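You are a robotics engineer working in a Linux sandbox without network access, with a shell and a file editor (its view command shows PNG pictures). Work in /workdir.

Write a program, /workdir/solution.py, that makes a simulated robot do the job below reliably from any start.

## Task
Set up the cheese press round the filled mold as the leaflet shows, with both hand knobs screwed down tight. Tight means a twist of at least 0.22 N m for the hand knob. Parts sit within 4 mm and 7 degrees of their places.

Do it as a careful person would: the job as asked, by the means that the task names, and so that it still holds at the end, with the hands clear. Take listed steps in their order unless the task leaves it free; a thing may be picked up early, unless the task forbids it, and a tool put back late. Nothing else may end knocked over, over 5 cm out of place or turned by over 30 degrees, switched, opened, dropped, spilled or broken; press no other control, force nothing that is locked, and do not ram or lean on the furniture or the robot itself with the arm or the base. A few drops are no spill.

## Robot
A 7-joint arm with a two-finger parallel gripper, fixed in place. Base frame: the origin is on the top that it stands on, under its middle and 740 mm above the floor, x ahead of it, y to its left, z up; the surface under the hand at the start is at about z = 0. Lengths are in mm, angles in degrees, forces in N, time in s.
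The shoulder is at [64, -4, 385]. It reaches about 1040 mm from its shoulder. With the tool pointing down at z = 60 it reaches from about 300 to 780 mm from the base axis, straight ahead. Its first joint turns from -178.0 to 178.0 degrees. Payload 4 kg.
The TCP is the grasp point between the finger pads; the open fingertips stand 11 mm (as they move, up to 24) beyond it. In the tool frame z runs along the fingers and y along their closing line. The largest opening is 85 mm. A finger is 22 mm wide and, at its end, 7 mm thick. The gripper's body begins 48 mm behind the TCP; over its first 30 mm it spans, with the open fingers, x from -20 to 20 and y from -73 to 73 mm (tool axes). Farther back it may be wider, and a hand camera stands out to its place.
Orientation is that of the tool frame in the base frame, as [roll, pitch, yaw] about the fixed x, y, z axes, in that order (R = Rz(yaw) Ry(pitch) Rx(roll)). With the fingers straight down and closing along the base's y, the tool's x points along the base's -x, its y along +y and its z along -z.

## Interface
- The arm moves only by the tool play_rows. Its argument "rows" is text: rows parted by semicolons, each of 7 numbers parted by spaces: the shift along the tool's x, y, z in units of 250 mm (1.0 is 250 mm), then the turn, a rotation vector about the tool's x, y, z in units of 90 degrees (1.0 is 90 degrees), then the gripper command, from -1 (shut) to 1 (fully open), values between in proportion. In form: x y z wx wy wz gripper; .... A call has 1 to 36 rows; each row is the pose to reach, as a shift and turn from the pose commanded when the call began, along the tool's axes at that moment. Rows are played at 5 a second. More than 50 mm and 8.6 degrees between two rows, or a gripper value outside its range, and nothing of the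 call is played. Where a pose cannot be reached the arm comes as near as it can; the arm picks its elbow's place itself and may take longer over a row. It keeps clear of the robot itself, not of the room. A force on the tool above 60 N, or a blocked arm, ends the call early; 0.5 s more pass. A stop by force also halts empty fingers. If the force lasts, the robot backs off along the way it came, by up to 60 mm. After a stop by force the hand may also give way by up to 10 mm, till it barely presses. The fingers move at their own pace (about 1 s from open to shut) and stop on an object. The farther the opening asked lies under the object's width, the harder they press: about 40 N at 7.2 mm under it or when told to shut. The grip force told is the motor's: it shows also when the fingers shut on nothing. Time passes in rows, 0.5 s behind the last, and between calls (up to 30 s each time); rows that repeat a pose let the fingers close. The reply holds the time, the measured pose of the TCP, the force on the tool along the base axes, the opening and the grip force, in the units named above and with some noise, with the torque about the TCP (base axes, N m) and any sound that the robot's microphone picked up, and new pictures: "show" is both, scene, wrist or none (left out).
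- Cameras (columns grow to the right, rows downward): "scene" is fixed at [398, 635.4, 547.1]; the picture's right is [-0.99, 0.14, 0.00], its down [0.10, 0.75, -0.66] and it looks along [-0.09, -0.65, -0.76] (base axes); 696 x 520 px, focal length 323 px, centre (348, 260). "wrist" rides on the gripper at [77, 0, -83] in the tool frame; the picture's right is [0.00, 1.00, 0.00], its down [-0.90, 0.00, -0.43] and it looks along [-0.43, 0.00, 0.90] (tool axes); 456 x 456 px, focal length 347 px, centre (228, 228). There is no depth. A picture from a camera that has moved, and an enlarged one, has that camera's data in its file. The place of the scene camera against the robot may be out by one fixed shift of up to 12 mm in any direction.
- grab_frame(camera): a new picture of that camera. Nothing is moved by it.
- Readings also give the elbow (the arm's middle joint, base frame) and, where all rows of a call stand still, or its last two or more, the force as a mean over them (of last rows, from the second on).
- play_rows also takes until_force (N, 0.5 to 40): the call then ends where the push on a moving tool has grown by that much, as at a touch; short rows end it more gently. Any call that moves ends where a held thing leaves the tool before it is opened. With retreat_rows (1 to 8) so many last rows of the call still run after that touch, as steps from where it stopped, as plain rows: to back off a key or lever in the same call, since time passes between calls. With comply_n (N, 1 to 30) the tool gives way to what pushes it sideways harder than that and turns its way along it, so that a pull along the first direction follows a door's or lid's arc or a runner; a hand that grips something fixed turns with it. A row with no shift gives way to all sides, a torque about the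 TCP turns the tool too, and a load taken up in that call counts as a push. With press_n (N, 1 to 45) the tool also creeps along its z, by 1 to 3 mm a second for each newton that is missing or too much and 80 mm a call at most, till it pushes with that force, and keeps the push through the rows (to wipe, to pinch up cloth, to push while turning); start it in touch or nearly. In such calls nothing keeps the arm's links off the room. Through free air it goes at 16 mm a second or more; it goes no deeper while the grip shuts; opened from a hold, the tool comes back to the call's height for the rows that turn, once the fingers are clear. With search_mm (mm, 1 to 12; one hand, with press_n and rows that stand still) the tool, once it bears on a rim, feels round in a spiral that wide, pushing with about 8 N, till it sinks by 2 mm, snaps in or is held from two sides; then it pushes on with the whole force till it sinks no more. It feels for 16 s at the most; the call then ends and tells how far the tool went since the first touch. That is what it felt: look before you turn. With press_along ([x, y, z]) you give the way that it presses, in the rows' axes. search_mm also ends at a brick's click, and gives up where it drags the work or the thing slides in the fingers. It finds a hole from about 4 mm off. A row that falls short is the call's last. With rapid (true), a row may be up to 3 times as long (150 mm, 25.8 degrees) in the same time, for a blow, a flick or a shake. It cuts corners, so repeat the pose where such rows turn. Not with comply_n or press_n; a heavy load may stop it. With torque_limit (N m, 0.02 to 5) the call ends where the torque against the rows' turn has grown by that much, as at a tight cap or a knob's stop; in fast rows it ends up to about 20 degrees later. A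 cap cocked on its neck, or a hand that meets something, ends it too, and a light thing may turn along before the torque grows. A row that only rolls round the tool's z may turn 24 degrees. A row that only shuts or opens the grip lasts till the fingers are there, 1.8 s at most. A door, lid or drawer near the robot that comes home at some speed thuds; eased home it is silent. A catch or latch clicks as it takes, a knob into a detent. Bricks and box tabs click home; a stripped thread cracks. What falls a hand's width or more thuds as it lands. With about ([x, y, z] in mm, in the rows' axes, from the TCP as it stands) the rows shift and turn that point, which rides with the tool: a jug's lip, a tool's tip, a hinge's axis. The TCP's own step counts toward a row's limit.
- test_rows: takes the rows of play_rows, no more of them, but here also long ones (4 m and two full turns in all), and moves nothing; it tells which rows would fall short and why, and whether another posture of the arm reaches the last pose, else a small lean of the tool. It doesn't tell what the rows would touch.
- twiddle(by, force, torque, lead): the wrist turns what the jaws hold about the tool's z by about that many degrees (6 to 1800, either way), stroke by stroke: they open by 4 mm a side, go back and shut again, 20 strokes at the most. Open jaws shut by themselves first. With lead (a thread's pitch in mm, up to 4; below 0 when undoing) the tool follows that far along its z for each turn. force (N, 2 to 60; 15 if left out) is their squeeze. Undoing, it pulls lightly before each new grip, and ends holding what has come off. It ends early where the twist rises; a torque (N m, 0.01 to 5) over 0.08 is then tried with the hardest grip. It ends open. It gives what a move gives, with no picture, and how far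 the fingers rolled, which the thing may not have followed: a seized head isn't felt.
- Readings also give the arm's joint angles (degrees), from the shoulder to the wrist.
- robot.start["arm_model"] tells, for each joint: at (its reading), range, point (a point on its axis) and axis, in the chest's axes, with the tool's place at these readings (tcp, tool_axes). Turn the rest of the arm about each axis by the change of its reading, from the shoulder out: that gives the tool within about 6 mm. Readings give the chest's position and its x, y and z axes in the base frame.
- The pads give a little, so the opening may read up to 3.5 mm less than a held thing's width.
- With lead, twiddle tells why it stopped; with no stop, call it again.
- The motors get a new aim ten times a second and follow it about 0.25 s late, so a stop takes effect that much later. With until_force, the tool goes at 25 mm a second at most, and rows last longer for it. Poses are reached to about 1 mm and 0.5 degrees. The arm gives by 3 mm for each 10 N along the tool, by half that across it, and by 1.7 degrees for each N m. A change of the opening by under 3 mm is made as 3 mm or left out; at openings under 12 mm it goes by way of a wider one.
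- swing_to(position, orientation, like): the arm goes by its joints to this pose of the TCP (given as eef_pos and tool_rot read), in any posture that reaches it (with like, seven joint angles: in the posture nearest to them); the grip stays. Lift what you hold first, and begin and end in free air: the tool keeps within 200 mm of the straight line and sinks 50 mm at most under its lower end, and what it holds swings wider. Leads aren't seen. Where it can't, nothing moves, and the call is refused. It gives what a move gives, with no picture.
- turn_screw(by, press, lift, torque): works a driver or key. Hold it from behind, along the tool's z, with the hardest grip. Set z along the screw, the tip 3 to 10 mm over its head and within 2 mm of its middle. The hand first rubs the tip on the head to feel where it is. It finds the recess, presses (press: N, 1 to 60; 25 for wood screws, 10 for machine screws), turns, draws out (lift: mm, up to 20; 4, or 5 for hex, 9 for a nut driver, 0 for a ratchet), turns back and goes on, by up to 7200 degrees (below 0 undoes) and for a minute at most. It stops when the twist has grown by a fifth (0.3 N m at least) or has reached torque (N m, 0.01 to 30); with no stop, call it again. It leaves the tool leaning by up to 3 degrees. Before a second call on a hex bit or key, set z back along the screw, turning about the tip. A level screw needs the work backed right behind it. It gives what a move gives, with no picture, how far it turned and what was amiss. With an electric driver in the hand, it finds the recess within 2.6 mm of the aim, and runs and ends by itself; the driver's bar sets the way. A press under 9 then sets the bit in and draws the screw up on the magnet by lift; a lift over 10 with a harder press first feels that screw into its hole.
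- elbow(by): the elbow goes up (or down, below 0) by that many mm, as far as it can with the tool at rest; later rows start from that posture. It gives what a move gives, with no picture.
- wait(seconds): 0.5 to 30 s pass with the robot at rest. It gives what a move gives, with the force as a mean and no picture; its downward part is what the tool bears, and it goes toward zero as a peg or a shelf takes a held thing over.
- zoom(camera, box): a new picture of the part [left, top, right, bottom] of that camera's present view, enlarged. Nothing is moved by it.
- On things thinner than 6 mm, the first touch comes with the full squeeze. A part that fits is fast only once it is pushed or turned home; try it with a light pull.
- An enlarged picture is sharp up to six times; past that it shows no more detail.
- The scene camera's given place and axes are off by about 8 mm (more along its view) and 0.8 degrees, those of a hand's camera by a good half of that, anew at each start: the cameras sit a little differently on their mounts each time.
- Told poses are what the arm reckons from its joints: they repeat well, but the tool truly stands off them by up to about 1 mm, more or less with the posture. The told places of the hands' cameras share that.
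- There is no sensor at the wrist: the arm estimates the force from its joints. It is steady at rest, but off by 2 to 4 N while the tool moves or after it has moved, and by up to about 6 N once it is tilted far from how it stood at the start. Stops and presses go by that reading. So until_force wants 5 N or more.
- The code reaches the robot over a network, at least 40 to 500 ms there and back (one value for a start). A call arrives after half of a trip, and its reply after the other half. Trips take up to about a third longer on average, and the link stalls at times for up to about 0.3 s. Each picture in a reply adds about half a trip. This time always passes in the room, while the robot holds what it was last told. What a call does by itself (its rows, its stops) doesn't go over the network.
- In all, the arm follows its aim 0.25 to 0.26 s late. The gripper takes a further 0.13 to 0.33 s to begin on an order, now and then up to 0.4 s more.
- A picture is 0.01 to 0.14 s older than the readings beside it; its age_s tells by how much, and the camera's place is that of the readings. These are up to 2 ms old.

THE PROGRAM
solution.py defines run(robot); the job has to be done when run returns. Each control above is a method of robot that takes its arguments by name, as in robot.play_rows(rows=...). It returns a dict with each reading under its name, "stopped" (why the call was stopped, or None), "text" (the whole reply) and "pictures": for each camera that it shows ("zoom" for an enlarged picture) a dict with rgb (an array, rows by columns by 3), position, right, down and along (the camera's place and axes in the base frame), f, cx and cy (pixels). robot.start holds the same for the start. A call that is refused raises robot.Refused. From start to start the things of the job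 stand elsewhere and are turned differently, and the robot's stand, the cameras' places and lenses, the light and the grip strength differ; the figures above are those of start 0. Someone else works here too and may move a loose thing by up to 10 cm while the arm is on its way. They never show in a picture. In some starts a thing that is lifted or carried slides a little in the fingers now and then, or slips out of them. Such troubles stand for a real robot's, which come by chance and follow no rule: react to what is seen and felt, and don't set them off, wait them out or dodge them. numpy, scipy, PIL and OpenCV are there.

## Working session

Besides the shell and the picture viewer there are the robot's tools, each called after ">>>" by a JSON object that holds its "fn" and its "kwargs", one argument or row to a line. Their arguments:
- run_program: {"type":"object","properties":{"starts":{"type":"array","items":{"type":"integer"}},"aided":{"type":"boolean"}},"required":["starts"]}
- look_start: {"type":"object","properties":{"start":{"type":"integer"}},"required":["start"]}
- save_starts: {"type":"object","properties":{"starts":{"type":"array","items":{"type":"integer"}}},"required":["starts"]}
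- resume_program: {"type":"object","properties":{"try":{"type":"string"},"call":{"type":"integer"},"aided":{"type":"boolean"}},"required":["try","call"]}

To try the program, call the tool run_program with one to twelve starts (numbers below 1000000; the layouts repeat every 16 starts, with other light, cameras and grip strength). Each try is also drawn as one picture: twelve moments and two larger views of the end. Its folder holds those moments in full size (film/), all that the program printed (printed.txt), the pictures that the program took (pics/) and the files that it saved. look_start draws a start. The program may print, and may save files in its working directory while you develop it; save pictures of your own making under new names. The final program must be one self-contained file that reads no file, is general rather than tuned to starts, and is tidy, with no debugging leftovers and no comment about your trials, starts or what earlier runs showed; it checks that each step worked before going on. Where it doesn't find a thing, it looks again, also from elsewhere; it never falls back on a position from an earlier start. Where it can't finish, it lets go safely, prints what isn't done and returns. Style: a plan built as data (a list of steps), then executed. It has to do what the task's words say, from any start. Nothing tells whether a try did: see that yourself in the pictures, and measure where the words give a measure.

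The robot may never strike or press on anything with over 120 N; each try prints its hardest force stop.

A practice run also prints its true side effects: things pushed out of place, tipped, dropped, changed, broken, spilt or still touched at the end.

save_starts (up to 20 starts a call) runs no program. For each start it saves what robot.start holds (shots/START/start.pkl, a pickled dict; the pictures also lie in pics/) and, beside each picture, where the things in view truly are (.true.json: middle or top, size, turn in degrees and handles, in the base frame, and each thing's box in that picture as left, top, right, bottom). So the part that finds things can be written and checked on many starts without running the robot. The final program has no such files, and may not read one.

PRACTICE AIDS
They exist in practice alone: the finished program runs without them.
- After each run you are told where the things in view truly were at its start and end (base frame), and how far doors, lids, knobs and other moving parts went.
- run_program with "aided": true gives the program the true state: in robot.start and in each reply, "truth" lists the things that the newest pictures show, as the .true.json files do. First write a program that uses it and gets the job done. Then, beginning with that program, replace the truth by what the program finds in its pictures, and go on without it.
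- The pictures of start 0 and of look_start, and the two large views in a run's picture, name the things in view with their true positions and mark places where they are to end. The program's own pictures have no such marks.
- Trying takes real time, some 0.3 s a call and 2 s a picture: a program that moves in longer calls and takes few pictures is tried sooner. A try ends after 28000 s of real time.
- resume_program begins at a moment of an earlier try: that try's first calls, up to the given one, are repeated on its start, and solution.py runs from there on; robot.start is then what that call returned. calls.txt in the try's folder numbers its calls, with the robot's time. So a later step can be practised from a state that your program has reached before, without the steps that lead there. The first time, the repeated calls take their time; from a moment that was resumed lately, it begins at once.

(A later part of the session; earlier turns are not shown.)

```bash
cd /workdir/dev; cat src/f_work.py
```

```text
# ---------------------------------------------------------------- the plan

SLACK = 2.5


@dataclass(frozen=True)
class Step:
    action: str                 # the Worker's method that does it
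    words: str
    kind: Kind = None
    place: float = 0.0          # along the line of the rods
    entry: float = 0.0          # height of the part's foot from which it is lowered by touch
    seat: float = 0.0           # height of its foot where it comes to rest
    past: float = 6.0           # how far below that height the seat is felt for
    slack: float = SLACK        # how far above it the foot may seem to stay


RODS = (("first", -ROD_OFFSET), ("second", ROD_OFFSET))
THREAD_START, THREAD_END, THREAD_PITCH = 215.0, 208.0, 1.25     # the heights are of a knob's foot
PLAN = [
    Step("find_press", "press base found"),
    Step("survey", "parts found"),
    Step("add_part", "whey pan between the pins", PAN, 0.0, 60.0, 33.0, slack=22.0),
    Step("add_part", "filled mold in the pan", MOLD, 0.0, 53.0, 37.0),
    Step("add_part", "follower on the curd", FOLLOWER, 0.0, 114.0, 87.0),
    Step("add_part", "pusher block on the follower", PUSHER, 0.0, 125.0, 99.0),
    Step("add_part", "pressure bar over both rods", BAR, 0.0, ROD_TOP, 145.0),
    *(Step("add_part", f"spring on the {n} rod", SPRING, x, ROD_TOP, 163.0, past=-1.0) for n, x in RODS),
    *(Step("add_part", f"thrust collar on the {n} rod", COLLAR, x, ROD_TOP, 197.0, past=-1.0) for n, x in RODS),
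    *(Step("add_knob", f"hand knob screwed onto the {n} rod", KNOB, x, ROD_TOP, THREAD_START) for n, x in RODS),
    Step("tighten", "both hand knobs tight"),
    Step("stand_clear", "hand clear of the press"),
]
PARTS = [step.kind for step in PLAN if step.kind]

# Where to look for things, in the table's frame.
LOOKOUTS = ((-320, 40), (320, 80), (0, -220), (0, 260), (-470, -220), (470, -220), (-470, 260), (560, 60))
HOVER = 70.0                    # between the look at a part and the grip on it
BAR_GRIP = 20.0                 # off the bar's middle, so that one of its holes is in view
PAN_LEAN = 34.0                 # from a hand that leans farther, the pan shows only the table's mirror image
TURNING_LEANS = (-56, 44)       # the hand's leans between which a fallen part is turned
WOUND_BACK = 60.0               # the swivel from which a knob is turned, far from the wrist's limit
TIGHT = 0.34                    # N m
CREEP = 0.65                    # how far the hand gives way outwards as it sets a part down
TOLERANCE = 3.6                 # of a fitted part's place
TRIES = 12


@dataclass
class Grip:
    """One way, or an array of ways, to take a thing from the table."""
    tool: np.ndarray
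    thing: np.ndarray
    next_tilt: np.ndarray       # in which it can be put down from this grip, towards the camera's side
    square: np.ndarray          # it can be fitted from this grip
    width: float                # of the thing between the fingers
    cost: np.ndarray
    play: float = 0.0           # how much narrower the thing may prove as it turns between the fingers

    def pick(self, k):
        return Grip(*(np.broadcast_to(a, self.cost.shape + np.shape(a)[len(self.cost.shape):])[k]
                      for a in vars(self).values()))


def upright_grips(thing):
    kind = thing.kind
    headings = np.arange(0, 360, 180.0 if kind is BAR else 60.0 if kind is PAN else 7.5)
    sides = ([-kind.grip_offset, kind.grip_offset] if kind.grip_offset else
             {BAR: [BAR_GRIP, 0, -45, 45], SPRING: [0, -6, 6]}.get(kind, [0]))
    headings, leans, sides = grid(headings, np.arange(-64, PAN_LEAN if kind is PAN else 65, 4.0), sides)
    things = thing.pose @ turn(vec(z=headings))
    bite = (kind.height - kind.grip_floor) / 2
    height = kind.grip_floor + np.maximum(bite, fingertip_drop(bite, leans))
    aside = vec(0, sides, height) if kind.grip_offset else vec(sides, 0, height)
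    tools = things @ shift(aside) @ stance(0 * leans, leans) @ shift([0, 0, bite - fingertip(kind.grip_width)])
    square = (leans == 0) & ((sides == sides[0]) | (kind.grip_offset > 0))
    return Grip(tools, things, 0 * leans, square, kind.grip_width, 100 * ~square + 2 * np.abs(leans))


def turning_grips(thing):
    """Grips across a fallen thing; the cheap ones let the hand turn it towards upright."""
    kind, bite = thing.kind, 6.0
    turns, leans, signs = grid(np.arange(0, 360, 15.0 if thing.tilt == 180 else 180.0), span(56, 4), [1, -1])
    if kind is KNOB and thing.tilt < 180:
        signs = np.where(turns == 0, 1, -1)
    floor = max(thing.bottom, 0.0)
    things = shift(floor * UP) @ resting(kind, thing.middle, thing.heading + turns, signs * thing.tilt)
    centres = apply(things, vec(z=[np.mean(kind.body)]))[:, 0]
    centres[:, 2] = np.maximum(centres[:, 2], floor + 1.5 + fingertip_drop(bite, leans))
    tools = shift(centres) @ stance(thing.heading + turns, leans) @ shift([0, 0, bite - fingertip(kind.grip_width)])
    tilts = signs * (90 if thing.tilt == 180 else 0)
    ends = leans + tilts - signs * thing.tilt
    turned = (TURNING_LEANS[0] <= ends) & (ends <= TURNING_LEANS[1])
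    strain = np.abs(leans - np.mean(TURNING_LEANS)) + turned * np.abs(ends - np.mean(TURNING_LEANS)) * 1.5
    return Grip(tools, things, np.where(turned, tilts, signs * thing.tilt), False, kind.grip_width,
                np.where(turned, 0.5 * strain, 200 + strain))


def fetching_grips(thing):
    """Grips from any side for fetching a thing from a cramped place; it may turn between the fingers."""
    kind, bite = thing.kind, 6.0
    if kind is PAN:
        grips = upright_grips(Thing(RIM, thing.pose))
        return replace(grips, square=False, cost=grips.cost + 200)
    widest, narrowest = np.hypot(2 * kind.radius, kind.height) - 3, min(2 * kind.radius, kind.height)
    turns, leans, sides = grid(np.arange(0, 360, 15.0), span(56, 8), [0, -6, 6])
    floor = max(thing.bottom, 0.0)
    level = Thing(kind, shift(floor * UP) @ resting(kind, thing.middle, thing.heading, thing.tilt))
    heights = np.maximum(level.middle[2], floor + 1.5 + fingertip_drop(bite, leans))
    tools = (shift(vec(*thing.middle[:2], heights)) @ turn(vec(z=thing.heading + turns)) @ shift(vec(sides))
             @ stance(0 * leans, leans) @ shift([0, 0, bite - fingertip(narrowest)]))
    costs = 200 + np.abs(leans) + np.abs(sides) + 20 * np.abs(np.sin(np.radians(2 * turns)))
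    return Grip(tools, np.broadcast_to(level.pose, tools.shape), thing.tilt, False, widest, costs, widest - narrowest)


def fingertip_drop(bite, leans):
    """How far a leaning finger's lowest corner lies under the point that it grips."""
    return bite * np.cos(np.radians(leans)) + FINGER_HALF_WIDTH * np.abs(np.sin(np.radians(leans)))


class Worker:
    def __init__(self, robot):
        self.robot = robot
        self.arm = Arm(robot)
        self.room = Room()
        self.mount = np.eye(4)  # the hand camera's true pose in its told one
        self.held = None        # with its pose in the tool frame
        self.grip = None        # by which it was taken
        self.misfits = 0        # the failed tries with that grip
        self.retakes = 0        # how often the part of the present step was taken out again
        self.overviews = []
        self.last_place = None  # of the part in hand or in mind
        self.tumbled = set()    # the kinds of which a part may have fallen over
        self.in_vain = []       # the places where it went for a part since it last got one

    # ------------------------------------------------------------ looking and travelling

    def look(self, fingers_margin=4):
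        picture = self.robot.grab_frame(camera="wrist")["pictures"]["wrist"]
        view = View(picture, self.mount)
        view.tool = camera_pose(picture) @ inverse(self.arm.told_mount)
        onto_readings = shift(origin(self.arm.pose) - origin(view.tool))
        view.tool, view.camera = onto_readings @ view.tool, onto_readings @ view.camera
        cover_hand(view, self.arm.width, fingers_margin)
        return view

    def look_past_hand(self):
        """A picture without the hand and what it holds."""
        view = self.look()
        if self.held:
            view.cover(apply(view.tool @ self.held.pose, hull_points(self.held.kind)))
        return view

    def table_only(self, view):
        """Leaves only the table and the loose things in a picture."""
        for hull in self.room.stand_hulls() + self.room.backdrop_hulls() + self.room.press_hulls():
            view.cover(hull)
        return view

    def look_for(self, kind):
        """A picture without the rods, the stand and such things of a kind as are fitted already."""
        view = self.look()
        twins = [apply(t.pose, hull_points(kind)) for t in self.room.fitted if t.kind is kind]
        for hull in self.room.stand_hulls() + self.room.backdrop_hulls() + self.room.rod_hulls() + twins:
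            view.cover(hull)
        return view

    def balls(self):
        balls = [hand_balls(self.arm.width), hand_balls(self.arm.opening)]
        if self.held:
            return np.concatenate([balls[0], moved_balls(self.held.pose, thing_balls(self.held.kind))])
        return np.concatenate(balls)

    def floor(self):
        """How high to stay on the way: above all loose things, wherever they may be moved to."""
        if self.room.leaflet is None:
            return LEAFLET_HEIGHT + 20
        return max([kind.height for kind in PARTS if self.still_loose(kind) > 0], default=0) + 25

    def travel(self, goal):
        """Goes to a pose. Gives False, without moving, where there is no way."""
        for margin in (18.0, 8.0):
            for way in routes(self.arm, self.room, goal, self.balls(), margin, self.floor()):
                if self.arm.can_follow(way):
                    if not self.arm.follow(way, 30.0 if self.held else 42.0):
                        raise Setback("the way was cut short")
                    return True
        return False

    def unwind(self):
        """Swings the arm back to its usual posture, high above the table and with the wrist nearly straight."""
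        arm = self.arm
        for radius, lean in ((560, -40), (520, -25), (430, 0)):
            _, heading, _, swivel, _, _ = arm.polar_now()
            high, unwound = (arm.from_polar(np.array([radius, heading, 380, s, 0, lean])) for s in (swivel, 0))
            self.travel(high)
            note("unwinding", arm.joints, arm.pose[2, 3])
            if arm.pose[2, 3] > 360 and arm.swing(unwound):
                note("unwound", arm.joints)
                return

    def travel_to_any(self, goals, costs, tries=6):
        """Goes to the cheapest of some poses that it can get to, and gives that one's index."""
        if self.arm.wound_up() and (self.misfits or not self.held):
            self.unwind()
        for k in np.argsort(costs)[:tries]:
            if np.isfinite(costs[k]) and self.travel(goals[k]):
                return k
        raise Setback("found no way there")

    def swivels(self, poses):
        wrist = self.arm.elbow_and_wrist(poses)[1]
        return wrap(bearing(poses[..., :3, 0]) - bearing(wrist - self.arm.shoulder))

    def room_for(self, poses, balls, but=(), spare=0.0):
        """The clearance at each pose; minus infinity where the arm can't take the pose."""
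        clearance = np.full(len(poses), -np.inf)
        able = self.arm.reaches(poses, spare) & (np.abs(self.swivels(poses)) < MOST_SWIVEL)
        if able.any():
            clearance[able] = np.minimum(self.room.clearance(moved_balls(poses[able], balls), but),
                                         self.room.clearance(self.arm.forearm_balls(poses[able]), but, False))
        return clearance

    def aim_at(self, point, distance, swivel=0.0, lean=-20.0, past_things=False):
        """Brings a point into the middle of the hand camera's view."""
        headings, leans, distances = grid(span(180, 15)[1:], np.arange(-55, 40, 10.0),
                                          distance * np.array([0.8, 1.0, 1.2]))
        poses = stance(headings, leans)
        camera = poses @ self.arm.told_mount
        eyes = point - distances[:, None] * camera[:, :3, 2]
        poses = shift(eyes - origin(camera)) @ poses
        sight = point + np.linspace(0.05, 1, 30)[:, None] * (eyes - point)[:, None]
        good = ((self.room_for(poses, self.balls(), spare=10) > 25) & (camera[:, 2, 2] < -0.65)
                & (poses[:, 2, 3] > self.floor() + 30) & (poses[:, 2, 3] < 440))
        gaps = self.room.distance(sight[:, 6:]) if past_things else stand_distance(sight)
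        costs = (np.abs(leans - lean) + 0.2 * np.abs(self.swivels(poses) - swivel)
                 + 60 * np.abs(distances / distance - 1) + 60 * (gaps.min(1) < 15))
        self.travel_to_any(poses, np.where(good, costs, np.inf))

    # ------------------------------------------------------------ finding the press and the parts

    def guesses_at_press(self):
        """Places where the press may be: as the scene camera shows it, then all round."""
        view = View(self.robot.grab_frame(camera="scene")["pictures"]["scene"])
        for thing in sightings(view, BOARD, 0.35)[:2]:
            yield thing.middle
        for heading in (0, 45, -45, 90, -90):
            yield apply(turn([0, 0, heading]), vec([460.0]))[0]

    def find_press(self, step=None):
        for guess in self.guesses_at_press():
            self.aim_at(guess, 470.0)
            found = sightings(self.look(25), BOARD, 0.55)
            if found:
                pose = found[0].pose
                self.room.board = pose @ turn([0, 0, 180 * (origin(inverse(pose))[1] > 0)])
                if self.calibrate():
                    return
        raise Setback("the press base was not found")

    def calibrate(self):
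        """Finds the camera's place on its mount together with the press, from several sides."""
        views = []
        for swivel, lean in ((-110, -25), (-40, -5), (40, -15), (110, -25)):
            self.aim_at(origin(self.room.board) + [0, 0, 60], 410.0, swivel, lean)
            views.append(self.look(20))
        board, spread = self.room.board, (15, 15, 0.7, 0, 0, 3)
        for edges_of, reaches, colour in ((press_outline({}), (24, 24, 16, 10, 6), "wood"),
                                          (press_outline({}), (5, 3, 2), None),
                                          (press_outline(self.room.rods_bare_from()), (5, 4, 3, 2, 2), None)):
            board[2, 3] = 0
            board, change, share = fit(views, edges_of, board, board, spread, reaches,
                                       (5, 5, 6, 0.5, 0.5, 0.5), colour)
            self.mount = self.mount @ change
            for view in views:
                view.camera = view.camera @ change
        self.room.board = self.room.table = board
        self.overviews = views
        return share > 0.6

    def follow_press(self):
        """Finds the press anew after it has been shifted, and with it all that is fitted to it."""
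< truncated lines 283-520 >
...-------------------------- putting down

    def check_grip(self, view):
        """Finds how the part sits in the fingers now. Too little of the pan is in view for that."""
        kind = self.held.kind
        seen = Thing(kind, view.tool @ self.held.pose, 1.0) if kind is PAN else find_in_fingers(view, self.held)
        note("in hand", kind.name, seen.score, origin(inverse(view.tool) @ seen.pose) - origin(self.held.pose), rotation_vector(inverse(view.tool) @ seen.pose @ inverse(self.held.pose)))
        if seen.score < 0.2 or not self.holds():
            raise Setback(f"the {kind.name} is not seen in the fingers")
        self.held.pose = inverse(view.tool) @ seen.pose
        view.cover(apply(seen.pose, hull_points(kind)))

    def check_press(self, view):
        """Brings the press's pose up to date with a picture from close by. Gives whether it is there."""
        board = self.room.board
        pose, _, share = fit([view], press_outline(self.room.rods_bare_from()), board, board,
                             (0.5, 0.5, 0.1, 0, 0, 0.1), (4, 3, 2))
        note("press", share, origin(inverse(board) @ pose), rotation_vector(inverse(board) @ pose))
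        if share > 0.35:
            self.room.board = pose
        return share > 0.35

    def let_go(self):
        arm, kind = self.arm, self.held.kind
        thing = Thing(kind, arm.pose @ self.held.pose, 1.0)
        self.held = None
        arm.grip(self.grip.width + 14)
        arm.line(arm.backed(HOVER), 20.0)
        return thing

    def free_spots(self, kind):
        """The best places near the hand for putting a part down."""
        arm, room = self.arm, self.room
        spots = apply(room.table, vec(*grid(span(520, 40), span(280, 40))))
        size = max(kind.half_length, kind.radius)
        radii = np.linalg.norm((spots - arm.shoulder)[:, :2], axis=1)
        space = np.minimum(room.distance(spots + 10 * UP), room.distance(spots + 90 * UP)) - size
        costs = np.linalg.norm(spots - origin(arm.pose), axis=1) - 5 * np.minimum(space, 80)
        good = np.flatnonzero((space > 25) & (radii > 300 + size) & (radii < 680 - size))
        return spots[good[np.argsort(costs[good])][:30]]

    def set_aside(self):
        """Puts the held part down on a free spot where it can be gripped better."""
        arm, kind, tilt = self.arm, self.held.kind, self.grip.next_tilt
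        spots = self.free_spots(kind)
        which, headings = grid(np.arange(len(spots)), np.arange(0, 360, 15.0))
        targets = resting(kind, spots[which], headings, tilt)
        poses = targets @ inverse(self.held.pose)
        clearance = np.min([self.room_for(p, self.balls(), spare=10) for p in
                            (poses, shift(40 * UP) @ poses, poses @ shift([0, 0, -HOVER]))], 0)
        costs = np.where(clearance > 20, 3 * which + 0.3 * np.abs(self.swivels(poses)), np.inf)
        if tilt:
            for k in np.argsort(costs)[:60]:
                costs[k] -= 300 * (self.grips(Thing(kind, resting(kind, spots[which[k]], headings[k] + 180 * (tilt < 0),
                                                                  abs(tilt)))).cost.min() < 100)
        k = self.travel_to_any(shift(40 * UP) @ poses, costs)
        if self.misfits < 3 and not self.grip.play:
            self.check_grip(self.look())
        goal = targets[k] @ inverse(self.held.pose)
        arm.line(shift(30 * UP) @ goal)
        arm.feel(shift(-6 * UP) @ goal, 7.0, 2.5)
        thing = self.let_go()
        thing.pose = resting(kind, thing.middle, bearing(thing.pose[:3, 2]) if tilt else thing.heading, abs(tilt))
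        self.room.loose.insert(0, thing)

    def bring_over(self, step):
        """Carries the held part to just above its place. Gives that place's pose at table height."""
        arm, room, kind = self.arm, self.room, step.kind
        headings = np.arange(0, 360, 180.0 if kind is BAR else 60.0 if kind is PAN else 15.0)
        places = shift([step.place, 0, 0]) @ turn(vec(z=headings))
        poses = room.board @ places @ inverse(self.held.pose)
        aside = [0, 0, 0] if step.entry < ROD_TOP else [0, 34, 0] if kind is BAR else [-kind.radius - 2, 0, 0]
        hovers = shift((step.entry + 30) * UP) @ poses @ shift(aside)
        balls = hand_balls(kind.grip_width + 14)
        clearance = np.min([self.room_for(p, balls[balls[:, 2] < -20], spare=5) for p in
                            (hovers, shift(step.seat * UP) @ poses, shift((step.seat + HOVER) * UP) @ poses)], 0)
        costs = 0.2 * np.abs(self.swivels(hovers) - WOUND_BACK * (kind is KNOB)) - np.clip(clearance, 0, 35)
        k = self.travel_to_any(hovers, np.where(clearance > 4, costs, np.inf))
        view = self.look()
        self.check_grip(view)
        if not self.check_press(view):
            self.follow_press()
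            raise Setback("the press is not where it was")
        place = room.board @ places[k]
        if kind in (MOLD, FOLLOWER, PUSHER):
            place[:2, 3] += 0.5 * (room.fitted[-1].pose - place)[:2, 3]
        if step.entry < ROD_TOP:
            place[:2, 3] -= CREEP * unit((origin(place) - arm.shoulder)[:2])
        return place

    def foot(self):
        """The height of the held part's foot above the table."""
        return (self.arm.pose @ self.held.pose)[2, 3] - self.room.board[2, 3]

    def lower_onto(self, step, place):
        """Lowers the held part at its place, feeling round where it catches. Gives whether it got down."""
        arm = self.arm
        tool = place @ inverse(self.held.pose)
        down = step.seat + (SLACK if self.retakes else step.slack)
        arm.line(shift((step.entry + 14) * UP) @ tool)
        arm.arrive(shift((step.entry + 4) * UP) @ tool)
        note("lined up", origin(arm.pose) - origin(tool) - (step.entry + 4) * UP, arm.force)
        for _ in range(3):
            arm.feel(arm.raised(step.seat - step.past - self.foot()), 7.0, 3.0)
            caught = self.foot()
            note("lowered", caught, (origin(arm.pose) - origin(tool))[:2], arm.force)
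            if caught < down or not self.holds():
                break
            arm.call("play_rows", rows=arm.rows([arm.aim] * 2), press_n=9, search_mm=4)
            note("searched", self.foot(), (origin(arm.pose) - origin(tool))[:2])
            if not down < self.foot() < caught - 3:
                break
            arm.line(arm.raised(4))
        return self.foot() < down and self.holds()

    def lift_off(self, step):
        """Draws the held part up out of the press, gently. Gives whether it came free."""
        arm = self.arm
        arm.line(arm.raised(4))
        arm.feel(arm.raised(step.entry + 20 - self.foot()), 9.0, 3.0)
        note("lifted off", self.foot(), arm.force)
        if self.foot() < step.entry + 5:
            arm.line(arm.raised(-3))
        return self.foot() > step.entry + 2

    def inspect(self, step, thing):
        """Looks at a part that was just let go. Gives it as seen, and whether it sits at its place."""
        room, kind = self.room, step.kind
        view = self.look()
        self.check_press(view)
        if kind is FOLLOWER:
            view.keep_only(apply(room.fitted[-1].pose, spokes(32) * 45.5 + MOLD.height * UP))
        place = origin(room.board @ shift([step.place, 0, step.seat]))
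        poses = shift([[*origin(thing.pose)[:2], place[2]], place]) @ turn(vec(z=thing.heading))
        seen = max((fit_thing([view], Thing(kind, pose), pose, (1, 1, 0.3, 0.3, 0.3, 1.0 * (kind is BAR)), 2.0)
                    for pose in poses), key=lambda t: t.score)
        error = np.linalg.norm(origin(seen.pose) - place)
        note("placed", seen.score, colour_share(view, seen), origin(seen.pose) - place, origin(seen.pose) - origin(poses[0]), angle_between(seen.pose[:3, 2], UP))
        return seen, seen.score > 0.3 and colour_share(view, seen) > 0.4 and error < TOLERANCE

    def add_part(self, step):
        arm, kind = self.arm, step.kind
        self.fetch(kind)
        seated = self.lower_onto(step, self.bring_over(step))
        if not seated and self.holds() and self.lift_off(step):
            raise Setback(f"the {kind.name} did not go down to its place")
        held, tool = self.held, arm.pose
        seen, in_place = self.inspect(step, self.let_go())
        if in_place or seated and self.retakes == 2:
            self.room.fitted.append(seen)
            return
        self.retakes += 1
        arm.feel(tool, 9.0)
        arm.grip(0)
        self.held = held
        self.lift_off(step)
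        raise Setback(f"the {kind.name} does not sit at its place")

    # ------------------------------------------------------------ the knobs

    def hand_height(self, knob):
        return knob.pose[2, 3] + KNOB.grip_floor + fingertip(KNOB.grip_width)

    def screw(self, knob, distance):
        """Screws down the knob between the open fingers. Gives whether it came tight, and after how far."""
        arm, done = self.arm, 0.0
        for _ in range(6):
            arm.swivel_to(WOUND_BACK)
            upright = righting(-arm.aim[:3, 2]) @ arm.aim
            goal = shift([*origin(knob.pose)[:2], self.hand_height(knob)] - origin(upright)) @ upright
            if np.linalg.norm(origin(goal) - origin(arm.pose)) > 0.8:
                arm.line(goal)
            degrees = np.clip((distance - done) / THREAD_PITCH * 360, 30, 720)
            reply = arm.call("twiddle", by=float(degrees), force=20, torque=TIGHT, lead=THREAD_PITCH)
            advance = abs(reply["fingers rolled"]) / 360 * THREAD_PITCH
            done += advance
            knob.pose[2, 3] -= advance
            note("twiddle", reply["fingers rolled"], knob.pose[2, 3], reply["stopped"], origin(arm.pose) - origin(knob.pose))
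            if reply["stopped"] or done > distance - 0.2:
                break
        return "twist" in (reply["stopped"] or ""), done

    def leave_knob(self):
        self.arm.grip(KNOB.grip_width + 20)
        self.arm.line(self.arm.backed(HOVER))
        self.arm.raise_elbow()

    def start_thread(self):
        """Turns the held knob on its rod under a light push. Gives the angle, or 0 if a pull lifts it off."""
        arm = self.arm
        axis = shift(origin(arm.pose @ self.held.pose))
        rolls = np.linspace(0, 160, 23)[1:]
        arm.call("play_rows", rows=arm.rows(axis @ turn(vec(z=-rolls)) @ inverse(axis) @ arm.aim), press_n=6)
        before = self.foot()
        note("started", rolls[-1], before, arm.force, arm.joints)
        arm.feel(arm.raised(6), 8.0, 1.5)
        note("pulled", self.foot(), arm.force)
        return rolls[-1] * (self.foot() < before + 1.2)

    def add_knob(self, step):
        arm = self.arm
        self.fetch(KNOB)
        seated = self.lower_onto(step, self.bring_over(step))
        if not self.holds():
            raise Setback("the hand knob has left the fingers")
        turned = self.start_thread() if seated and self.foot() > step.seat - 4.5 else 0.0
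        if not turned and self.lift_off(step):
            raise Setback("the hand knob did not take the thread")
        knob = Thing(KNOB, self.room.board @ shift([step.place, 0, THREAD_START - turned / 360 * THREAD_PITCH]))
        self.held = None
        self.room.fitted.append(knob)
        arm.grip(KNOB.grip_width + 20)
        self.screw(knob, knob.pose[2, 3] - THREAD_END - 1.0)
        self.leave_knob()

    def take_knob(self, knob):
        """Brings the open fingers round a knob on its rod."""
        arm = self.arm
        arm.opening = KNOB.grip_width + 20
        poses = shift([*origin(knob.pose)[:2], self.hand_height(knob)]) @ stance(np.arange(0, 360, 15.0))
        hovers = shift(HOVER * UP) @ poses
        free = self.room_for(hovers, self.balls(), spare=5) > 10
        k = self.travel_to_any(hovers, np.where(free, np.abs(self.swivels(poses) - WOUND_BACK), np.inf))
        view = self.look()
        seen = fit_thing([view], knob, knob.pose, (0.3, 0.3, 3, 0, 0, 0), 2.0)
        note("knob", seen.score, origin(seen.pose) - origin(knob.pose))
        if seen.score < 0.35:
            self.follow_press()
            raise Setback("the hand knob is not where it was")
        if not arm.feel(poses[k], 9.0):
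            raise Setback("the fingers did not get round the hand knob")

    def tighten(self, step):
        """Screws the knobs down in turn, so that the bar stays level, till both are tight."""
        knobs = [t for t in self.room.fitted if t.kind is KNOB]
        was_tight = False
        for count in range(12):
            knob = knobs[(count + 1) % 2]
            self.take_knob(knob)
            tight, advance = self.screw(knob, 1.25 * THREAD_PITCH)
            self.leave_knob()
            if tight and was_tight and advance < 0.06 * THREAD_PITCH:
                return
            was_tight = tight
        raise Setback("the hand knobs did not come tight")

    def stand_clear(self, step=None):
        """Puts down whatever is in the hand, and brings the hand up."""
        arm = self.arm
        if self.held:
            try:
                self.grip.next_tilt, self.misfits = 0, TRIES
                self.set_aside()
            except Setback:
                for _ in range(3):
                    if not arm.feel(arm.raised(-170), 7.0):
                        break
                self.let_go()
        arm.feel(arm.raised(60), 12.0)

    # ------------------------------------------------------------ setbacks

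    def recover(self):
        """Takes stock of the hand after a setback and brings it up clear."""
        arm = self.arm
        arm.call("wait", seconds=1.0)
        self.misfits += 1
        if self.held and not self.holds():
            self.last_place = origin(arm.pose @ self.held.pose)
            self.tumbled.add(self.held.kind)
            note("LOST", self.held.kind.name, origin(arm.pose @ self.held.pose))
            arm.grip(self.grip.width + 14)
            self.held = None
        for _ in range(4):
            if self.room.clearance(moved_balls(arm.pose, self.balls())) > 10 or not arm.feel(arm.raised(30), 10.0):
                break
        arm.raise_elbow()

    def carry_out(self, step):
        """Does a step, with fresh tries after setbacks. Gives whether it is done."""
        fitted, self.retakes = len(self.room.fitted), 0
        for _ in range(TRIES):
            with suppress(Setback, self.robot.Refused):
                if len(self.room.fitted) == fitted:
                    getattr(self, step.action)(step)
                return True
            with suppress(self.robot.Refused):
                self.recover()
        return False


def run(robot):
    worker = Worker(robot)
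    for index, step in enumerate(PLAN):
        note("STEP", step.words)
        if not worker.carry_out(step):
            worker.carry_out(PLAN[-1])
            print("Not done: " + "; ".join(s.words for s in PLAN[index:-1] or PLAN[-1:]) + ".")
            return
    print("The cheese press is set up and both hand knobs are tight.")
```

```bash
cd /workdir/dev; cat hooks.py mont.py; ls ../shots | tr '\n' ' '; ls ../runs | tr '\n' ' ' | cut -c1-3000; df -h /workdir | tail -1
```

```text
# ---- development hooks
import pickle as _pk, time as _time, traceback as _tb
from PIL import Image as _Im
np.set_printoptions(precision=2, suppress=True, linewidth=220)
_D = dict(n=0, t=0, calls=0, rec=[], log=open('calls.log', 'w'))
_N = open('notes.log', 'w')
def note(*a):
    print('[%.0f c%d p%d]' % (_D['t'], _D['calls'], _D['n']), *[round(float(x), 2) if isinstance(x, (float, np.floating)) else x for x in a], file=_N, flush=True)
class _Spy:
    def __init__(s, r): s._r = r; s.start = r.start; s.Refused = r.Refused
    def __getattr__(s, n):
        def f(**k):
            try: r = getattr(s._r, n)(**k)
            except s.Refused as e: note('REFUSED', n, str(e)[:200]); raise
            _D['calls'] += 1; _D['t'] = r.get('time', _D['t'])
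            extra = [l for l in r['text'].split('\n') if l.split(':')[0] not in ('time','eef_pos','tool_rot','contact_force','ft_torque','gripper_width','finger_force','joint angles','elbow','chest position','chest axes',"joints allow a turn about the tool's z of")]
            print(_D['calls'], n, {a: (b if a != 'rows' else b.count(';') + 1) for a, b in k.items()}, *[r.get(x) for x in ('time','eef_pos','tool_rot','contact_force','ft_torque','gripper_width','finger_force','joint angles')], extra, file=_D['log'], flush=True)
            if n == 'play_rows' and [e for e in extra if 'as much as was asked' not in e and 'mean force' not in e]: note('   !', [e[:130] for e in extra])
            if n == 'test_rows' and 'every row' not in r['text']: note('   test', r['text'][r['text'].find('('):][:130])
            for c, p in r['pictures'].items(): _D['n'] += 1; _D['pic'] = p; _D['truth'] = r.get('truth')
            return r
        return f
_read = Arm.read
def _spy_read(self, reply): self.force = np.array(reply['contact_force']); return _read(self, reply)
Arm.read = _spy_read
_look = Worker.look
def _spy_look(self, *a, **k):
    v = _look(self, *a, **k); v.n = _D['n']; v.raw = _D['pic']['rgb']; v.ov = v.raw.copy()
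    import sys
    _D['rec'].append(dict(n=v.n, camera=v.camera, truth=_D.get('truth'), pic={a: b for a, b in _D['pic'].items() if a != 'rgb'}, mount=self.mount, tool=v.tool, width=self.arm.width, by=sys._getframe(1).f_code.co_name + '/' + sys._getframe(2).f_code.co_name, board=self.room.board, leaflet=self.room.leaflet, held=self.held and (self.held.kind.name, self.held.pose.copy()), loose=[(t.kind.name, t.pose.copy()) for t in self.room.loose], fitted=[(t.kind.name, t.pose.copy()) for t in self.room.fitted]))
    _D.setdefault('views', []).append(v)
    for old in _D['views'][:-14]: _save(old)
    del _D['views'][:-14]
    return v
def _save(v):
    im = v.ov.copy(); edge = cv2.morphologyEx(np.uint8(v.clear > .5), cv2.MORPH_GRADIENT, np.ones((2, 2), np.uint8)) > 0; im[edge] = (255, 255, 0)
    cv2.putText(im, str(v.n), (8, 24), 0, .7, (255, 255, 255), 2); _Im.fromarray(im).save('v%03d.jpg' % v.n, quality=90)
Worker.look = _spy_look
_fit = fit
def fit(views, edges_of, *a, **k):
    r = _fit(views, edges_of, *a, **k)
    for v in views:
        if hasattr(v, 'ov'):
            if len(views) > 1: v.ov = v.raw.copy()
            e, px, _ = trace(v, edges_of, r[0], v.camera @ r[1])
            for u in px[e.seen & (sample(v.clear, px) > .5)]: cv2.circle(v.ov, tuple(int(c) for c in u * 16), 13, (255, 0, 255), -1, cv2.LINE_AA, 4)
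    if len(views) > 1: note('calib', r[2], origin(r[0]), bearing(r[0][:3, 0]), origin(r[1]), rotation_vector(r[1]))
    return r
_survey = Worker.survey
def _spy_survey(self, step=None):
    _survey(self); r = self.room
    note('survey', r.wall, origin(inverse(r.board) @ r.leaflet), [(t.kind.name[-6:], *origin(t.pose)[:2].round().astype(int).tolist(), round(float(t.score), 2)) for t in r.loose])
Worker.survey = _spy_survey
_co = Worker.carry_out
def _spy_co(self, step):
    T = lambda t: t and (t.kind.name, t.pose, t.score); r = self.room
    _pk.dump(dict(index=PLAN.index(step), arm={k: v for k, v in vars(self.arm).items() if k != 'robot'}, room=dict(vars(r), loose=[T(t) for t in r.loose], fitted=[T(t) for t in r.fitted]), held=T(self.held), rest={k: v for k, v in vars(self).items() if k not in ('robot', 'arm', 'room', 'held', 'overviews', 'grip', 'tumbled')}), open('state%03d.pkl' % _D['calls'], 'wb'))
    return _co(self, step)
Worker.carry_out = _spy_co
def resumed(robot, file):
    s = _pk.load(open(file, 'rb')); K = {k.name: k for k in PARTS}; T = lambda t: t and Thing(K[t[0]], t[1], t[2])
    w = Worker.__new__(Worker); w.robot = robot; w.arm = Arm.__new__(Arm); vars(w.arm).update(s['arm'], robot=robot); w.room = Room()
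    vars(w.room).update(s['room'], loose=[T(t) for t in s['room']['loose']], fitted=[T(t) for t in s['room']['fitted']]); vars(w).update(s['rest'], held=T(s['held']), overviews=[], grip=None, tumbled=set())
    return w, s['index']
_sb = Setback.__init__
def _spy_sb(self, *a): note('SETBACK', *a); _sb(self, *a)
Setback.__init__ = _spy_sb
_run = run
def run(robot):
    t0 = _time.process_time()
    try: _run(_Spy(robot))
    except Exception: print(_tb.format_exc()[-500:]); note('CRASH', _tb.format_exc()[-900:])
    finally:
        for v in _D.get('views', []): _save(v)
        _pk.dump(_D['rec'], open('rec.pkl', 'wb')); note('cpu', _time.process_time() - t0)
import sys
from PIL import Image
cols=int(sys.argv[1]); fs=sys.argv[2:]
ims=[Image.open(f).convert('RGB') for f in fs]
w=max(i.width for i in ims); h=max(i.height for i in ims)
m=Image.new('RGB',(w*cols,h*((len(ims)+cols-1)//cols)))
for k,i in enumerate(ims): m.paste(i,((k%cols)*w,(k//cols)*h))
m.save('/tmp/a.png')
0 1 10 11 12 13 14 15 16 17 18 19 2 20 21 22 23 24 25 26 27 28 29 3 30 31 4 5 6 7 8 9 002_start4 003_start4 004_start4 006_start0 007_start0 008_start5 009_start5 010_start5 011_start5 012_start1 012_start2 012_start3 013_start0 013_start1 013_start11 013_start13 013_start14 013_start15 013_start2 013_start3 013_start4 013_start6 013_start8 013_start9 014_start11 014_start32 014_start33 014_start35 014_start36 014_start39 014_start42 014_start44 014_start45 014_start46 014_start47 014_start8 015_start48 015_start49 015_start50 015_start51 015_start52 015_start53 015_start54 015_start55 015_start57 015_start58 015_start61 015_start63 016_start57 016_start64 016_start67 016_start69 016_start71 016_start74 016_start76 016_start78 017_start69 018_start50 018_start52 018_start57 018_start64 018_start67 018_start69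 018_start71 018_start74 018_start76 018_start78 019_start78 020_start48 020_start49 020_start51 020_start52 020_start53 020_start54 020_start55 020_start58 020_start61 020_start76 021_start80 021_start81 021_start82 021_start83 021_start84 021_start85 021_start86 021_start87 021_start88 021_start89 021_start90 021_start91 022_start100 022_start101 022_start102 022_start103 022_start92 022_start93 022_start94 022_start95 022_start96 022_start97 022_start98 022_start99 023_start104 023_start105 023_start106 023_start107 023_start108 023_start109 023_start110 023_start111 023_start114 023_start116 023_start118 023_start134 024_start112 024_start113 024_start115 024_start117 024_start119 024_start120 024_start121 024_start122 024_start123 024_start124 024_start125 024_start126 025_start140 025_start141 025_start142 025_start143 025_start144 025_start145 025_start146 025_start147 025_start148 025_start149 025_start150 025_start151 026_start142 027_start112 027_start115 027_start119 027_start120 027_start122 027_start123 027_start125 027_start142 028_start127 028_start128 028_start129 028_start130 028_start131 028_start142 029_start152 029_start153 029_start154 029_start155 029_start156 029_start157 029_start158 029_start159 029_start160 029_start161 029_start162 029_start163 030_start152 030_start160 031_start152 032_start160 033_start164 033_start165 033_start166 033_start167 033_start168 033_start169 033_start170 033_start171 033_start172 033_start173 033_start174 033_start175 034_start176 034_start177 034_start178 034_start179 034_start180 034_start181 034_start182 034_start183 034_start184 034_start185 034_start186 034_start187 
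/dev/vda        252G  6.5G   75G   8% /
```

```bash
cd /workdir/dev; cat > t_expo.py <<'EOF'
import glob,numpy as np,cv2,re
from PIL import Image
rows={}
for d in sorted(glob.glob('../runs/*_start*'))+sorted(glob.glob('../shots/*')):
    s=int(re.findall(r'(\d+)$',d)[0])
    if s in rows: continue
    out=[]
    for cam in ('wrist','scene'):
        fs=sorted(glob.glob(d+'/pics/*_%s.png'%cam))[:6]
        if not fs: break
        v=[]
        for f in fs:
            rgb=cv2.GaussianBlur(np.array(Image.open(f).convert('RGB')).astype(np.float32),(0,0),.8)
            r,g,b=np.log(rgb+4).transpose(2,0,1)
            t=(abs(r-g+.22)<.15)&(abs(b-g+.14)<.14)
            if t.mean()>.02: v.append([*np.median(rgb[t],0),(rgb.max(-1)>250).mean()*100])
        out.append(np.median(v,0) if v else np.zeros(4))
    if len(out)==2: rows[s]=out
for s,o in sorted(rows.items(),key=lambda k:-k[1][0][1])[:14]+sorted(rows.items(),key=lambda k:-k[1][0][1])[-6:]: print(s,o[0].round(),o[1].round())
print(len(rows),np.percentile([o[0][1] for o in rows.values()],[0,5,25,50,75,95,100]),np.percentile([o[1][1] for o in rows.values()],[0,5,25,50,75,95,100]))
EOF
OMP_NUM_THREADS=1 python3 t_expo.py; python3 mont.py 3 ../runs/034_start185/pics/{000,005,008,012,016,020}_wrist.png
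```

```text
185 [150. 174. 150.  14.] [78. 86. 69.  0.]
69 [119. 147. 134.   1.] [104. 127. 120.   0.]
25 [117. 143. 129.   1.] [ 88. 116. 108.   0.]
116 [120. 139. 118.   0.] [109. 122. 105.   0.]
57 [116. 135. 116.   1.] [111. 131. 111.   0.]
174 [107. 134. 119.   0.] [117. 141. 123.   0.]
147 [106. 134. 118.  14.] [ 89. 107.  93.   0.]
171 [115. 133. 112.   1.] [ 99. 118. 102.   0.]
127 [110. 130. 112.   2.] [103. 116.  97.   0.]
91 [109. 130. 111.   0.] [102. 117.  99.   0.]
179 [109. 129. 114.   0.] [100. 129. 120.   0.]
15 [112. 128. 103.   0.] [ 99. 126. 111.   0.]
23 [109. 127. 111.   0.] [ 91. 109.  91.   0.]
120 [112. 126. 113.   0.] [111. 123. 110.   0.]
76 [66. 80. 62.  0.] [82. 98. 81.  2.]
2 [65. 80. 67.  0.] [68. 86. 75.  0.]
58 [67. 80. 72.  0.] [ 84. 102.  90.   0.]
146 [67. 79. 66.  0.] [56. 70. 60.  0.]
47 [60. 76. 63.  0.] [73. 92. 76.  0.]
113 [66. 75. 60.  0.] [74. 90. 76.  0.]
162 [ 75.4413414   82.16850433  91.29666805 103.56210709 113.54382515
 130.14998512 174.04740143] [ 64.69253159  82.70576401  95.86843681 104.81457329 117.17728615
 130.83381691 149.45870972]
```

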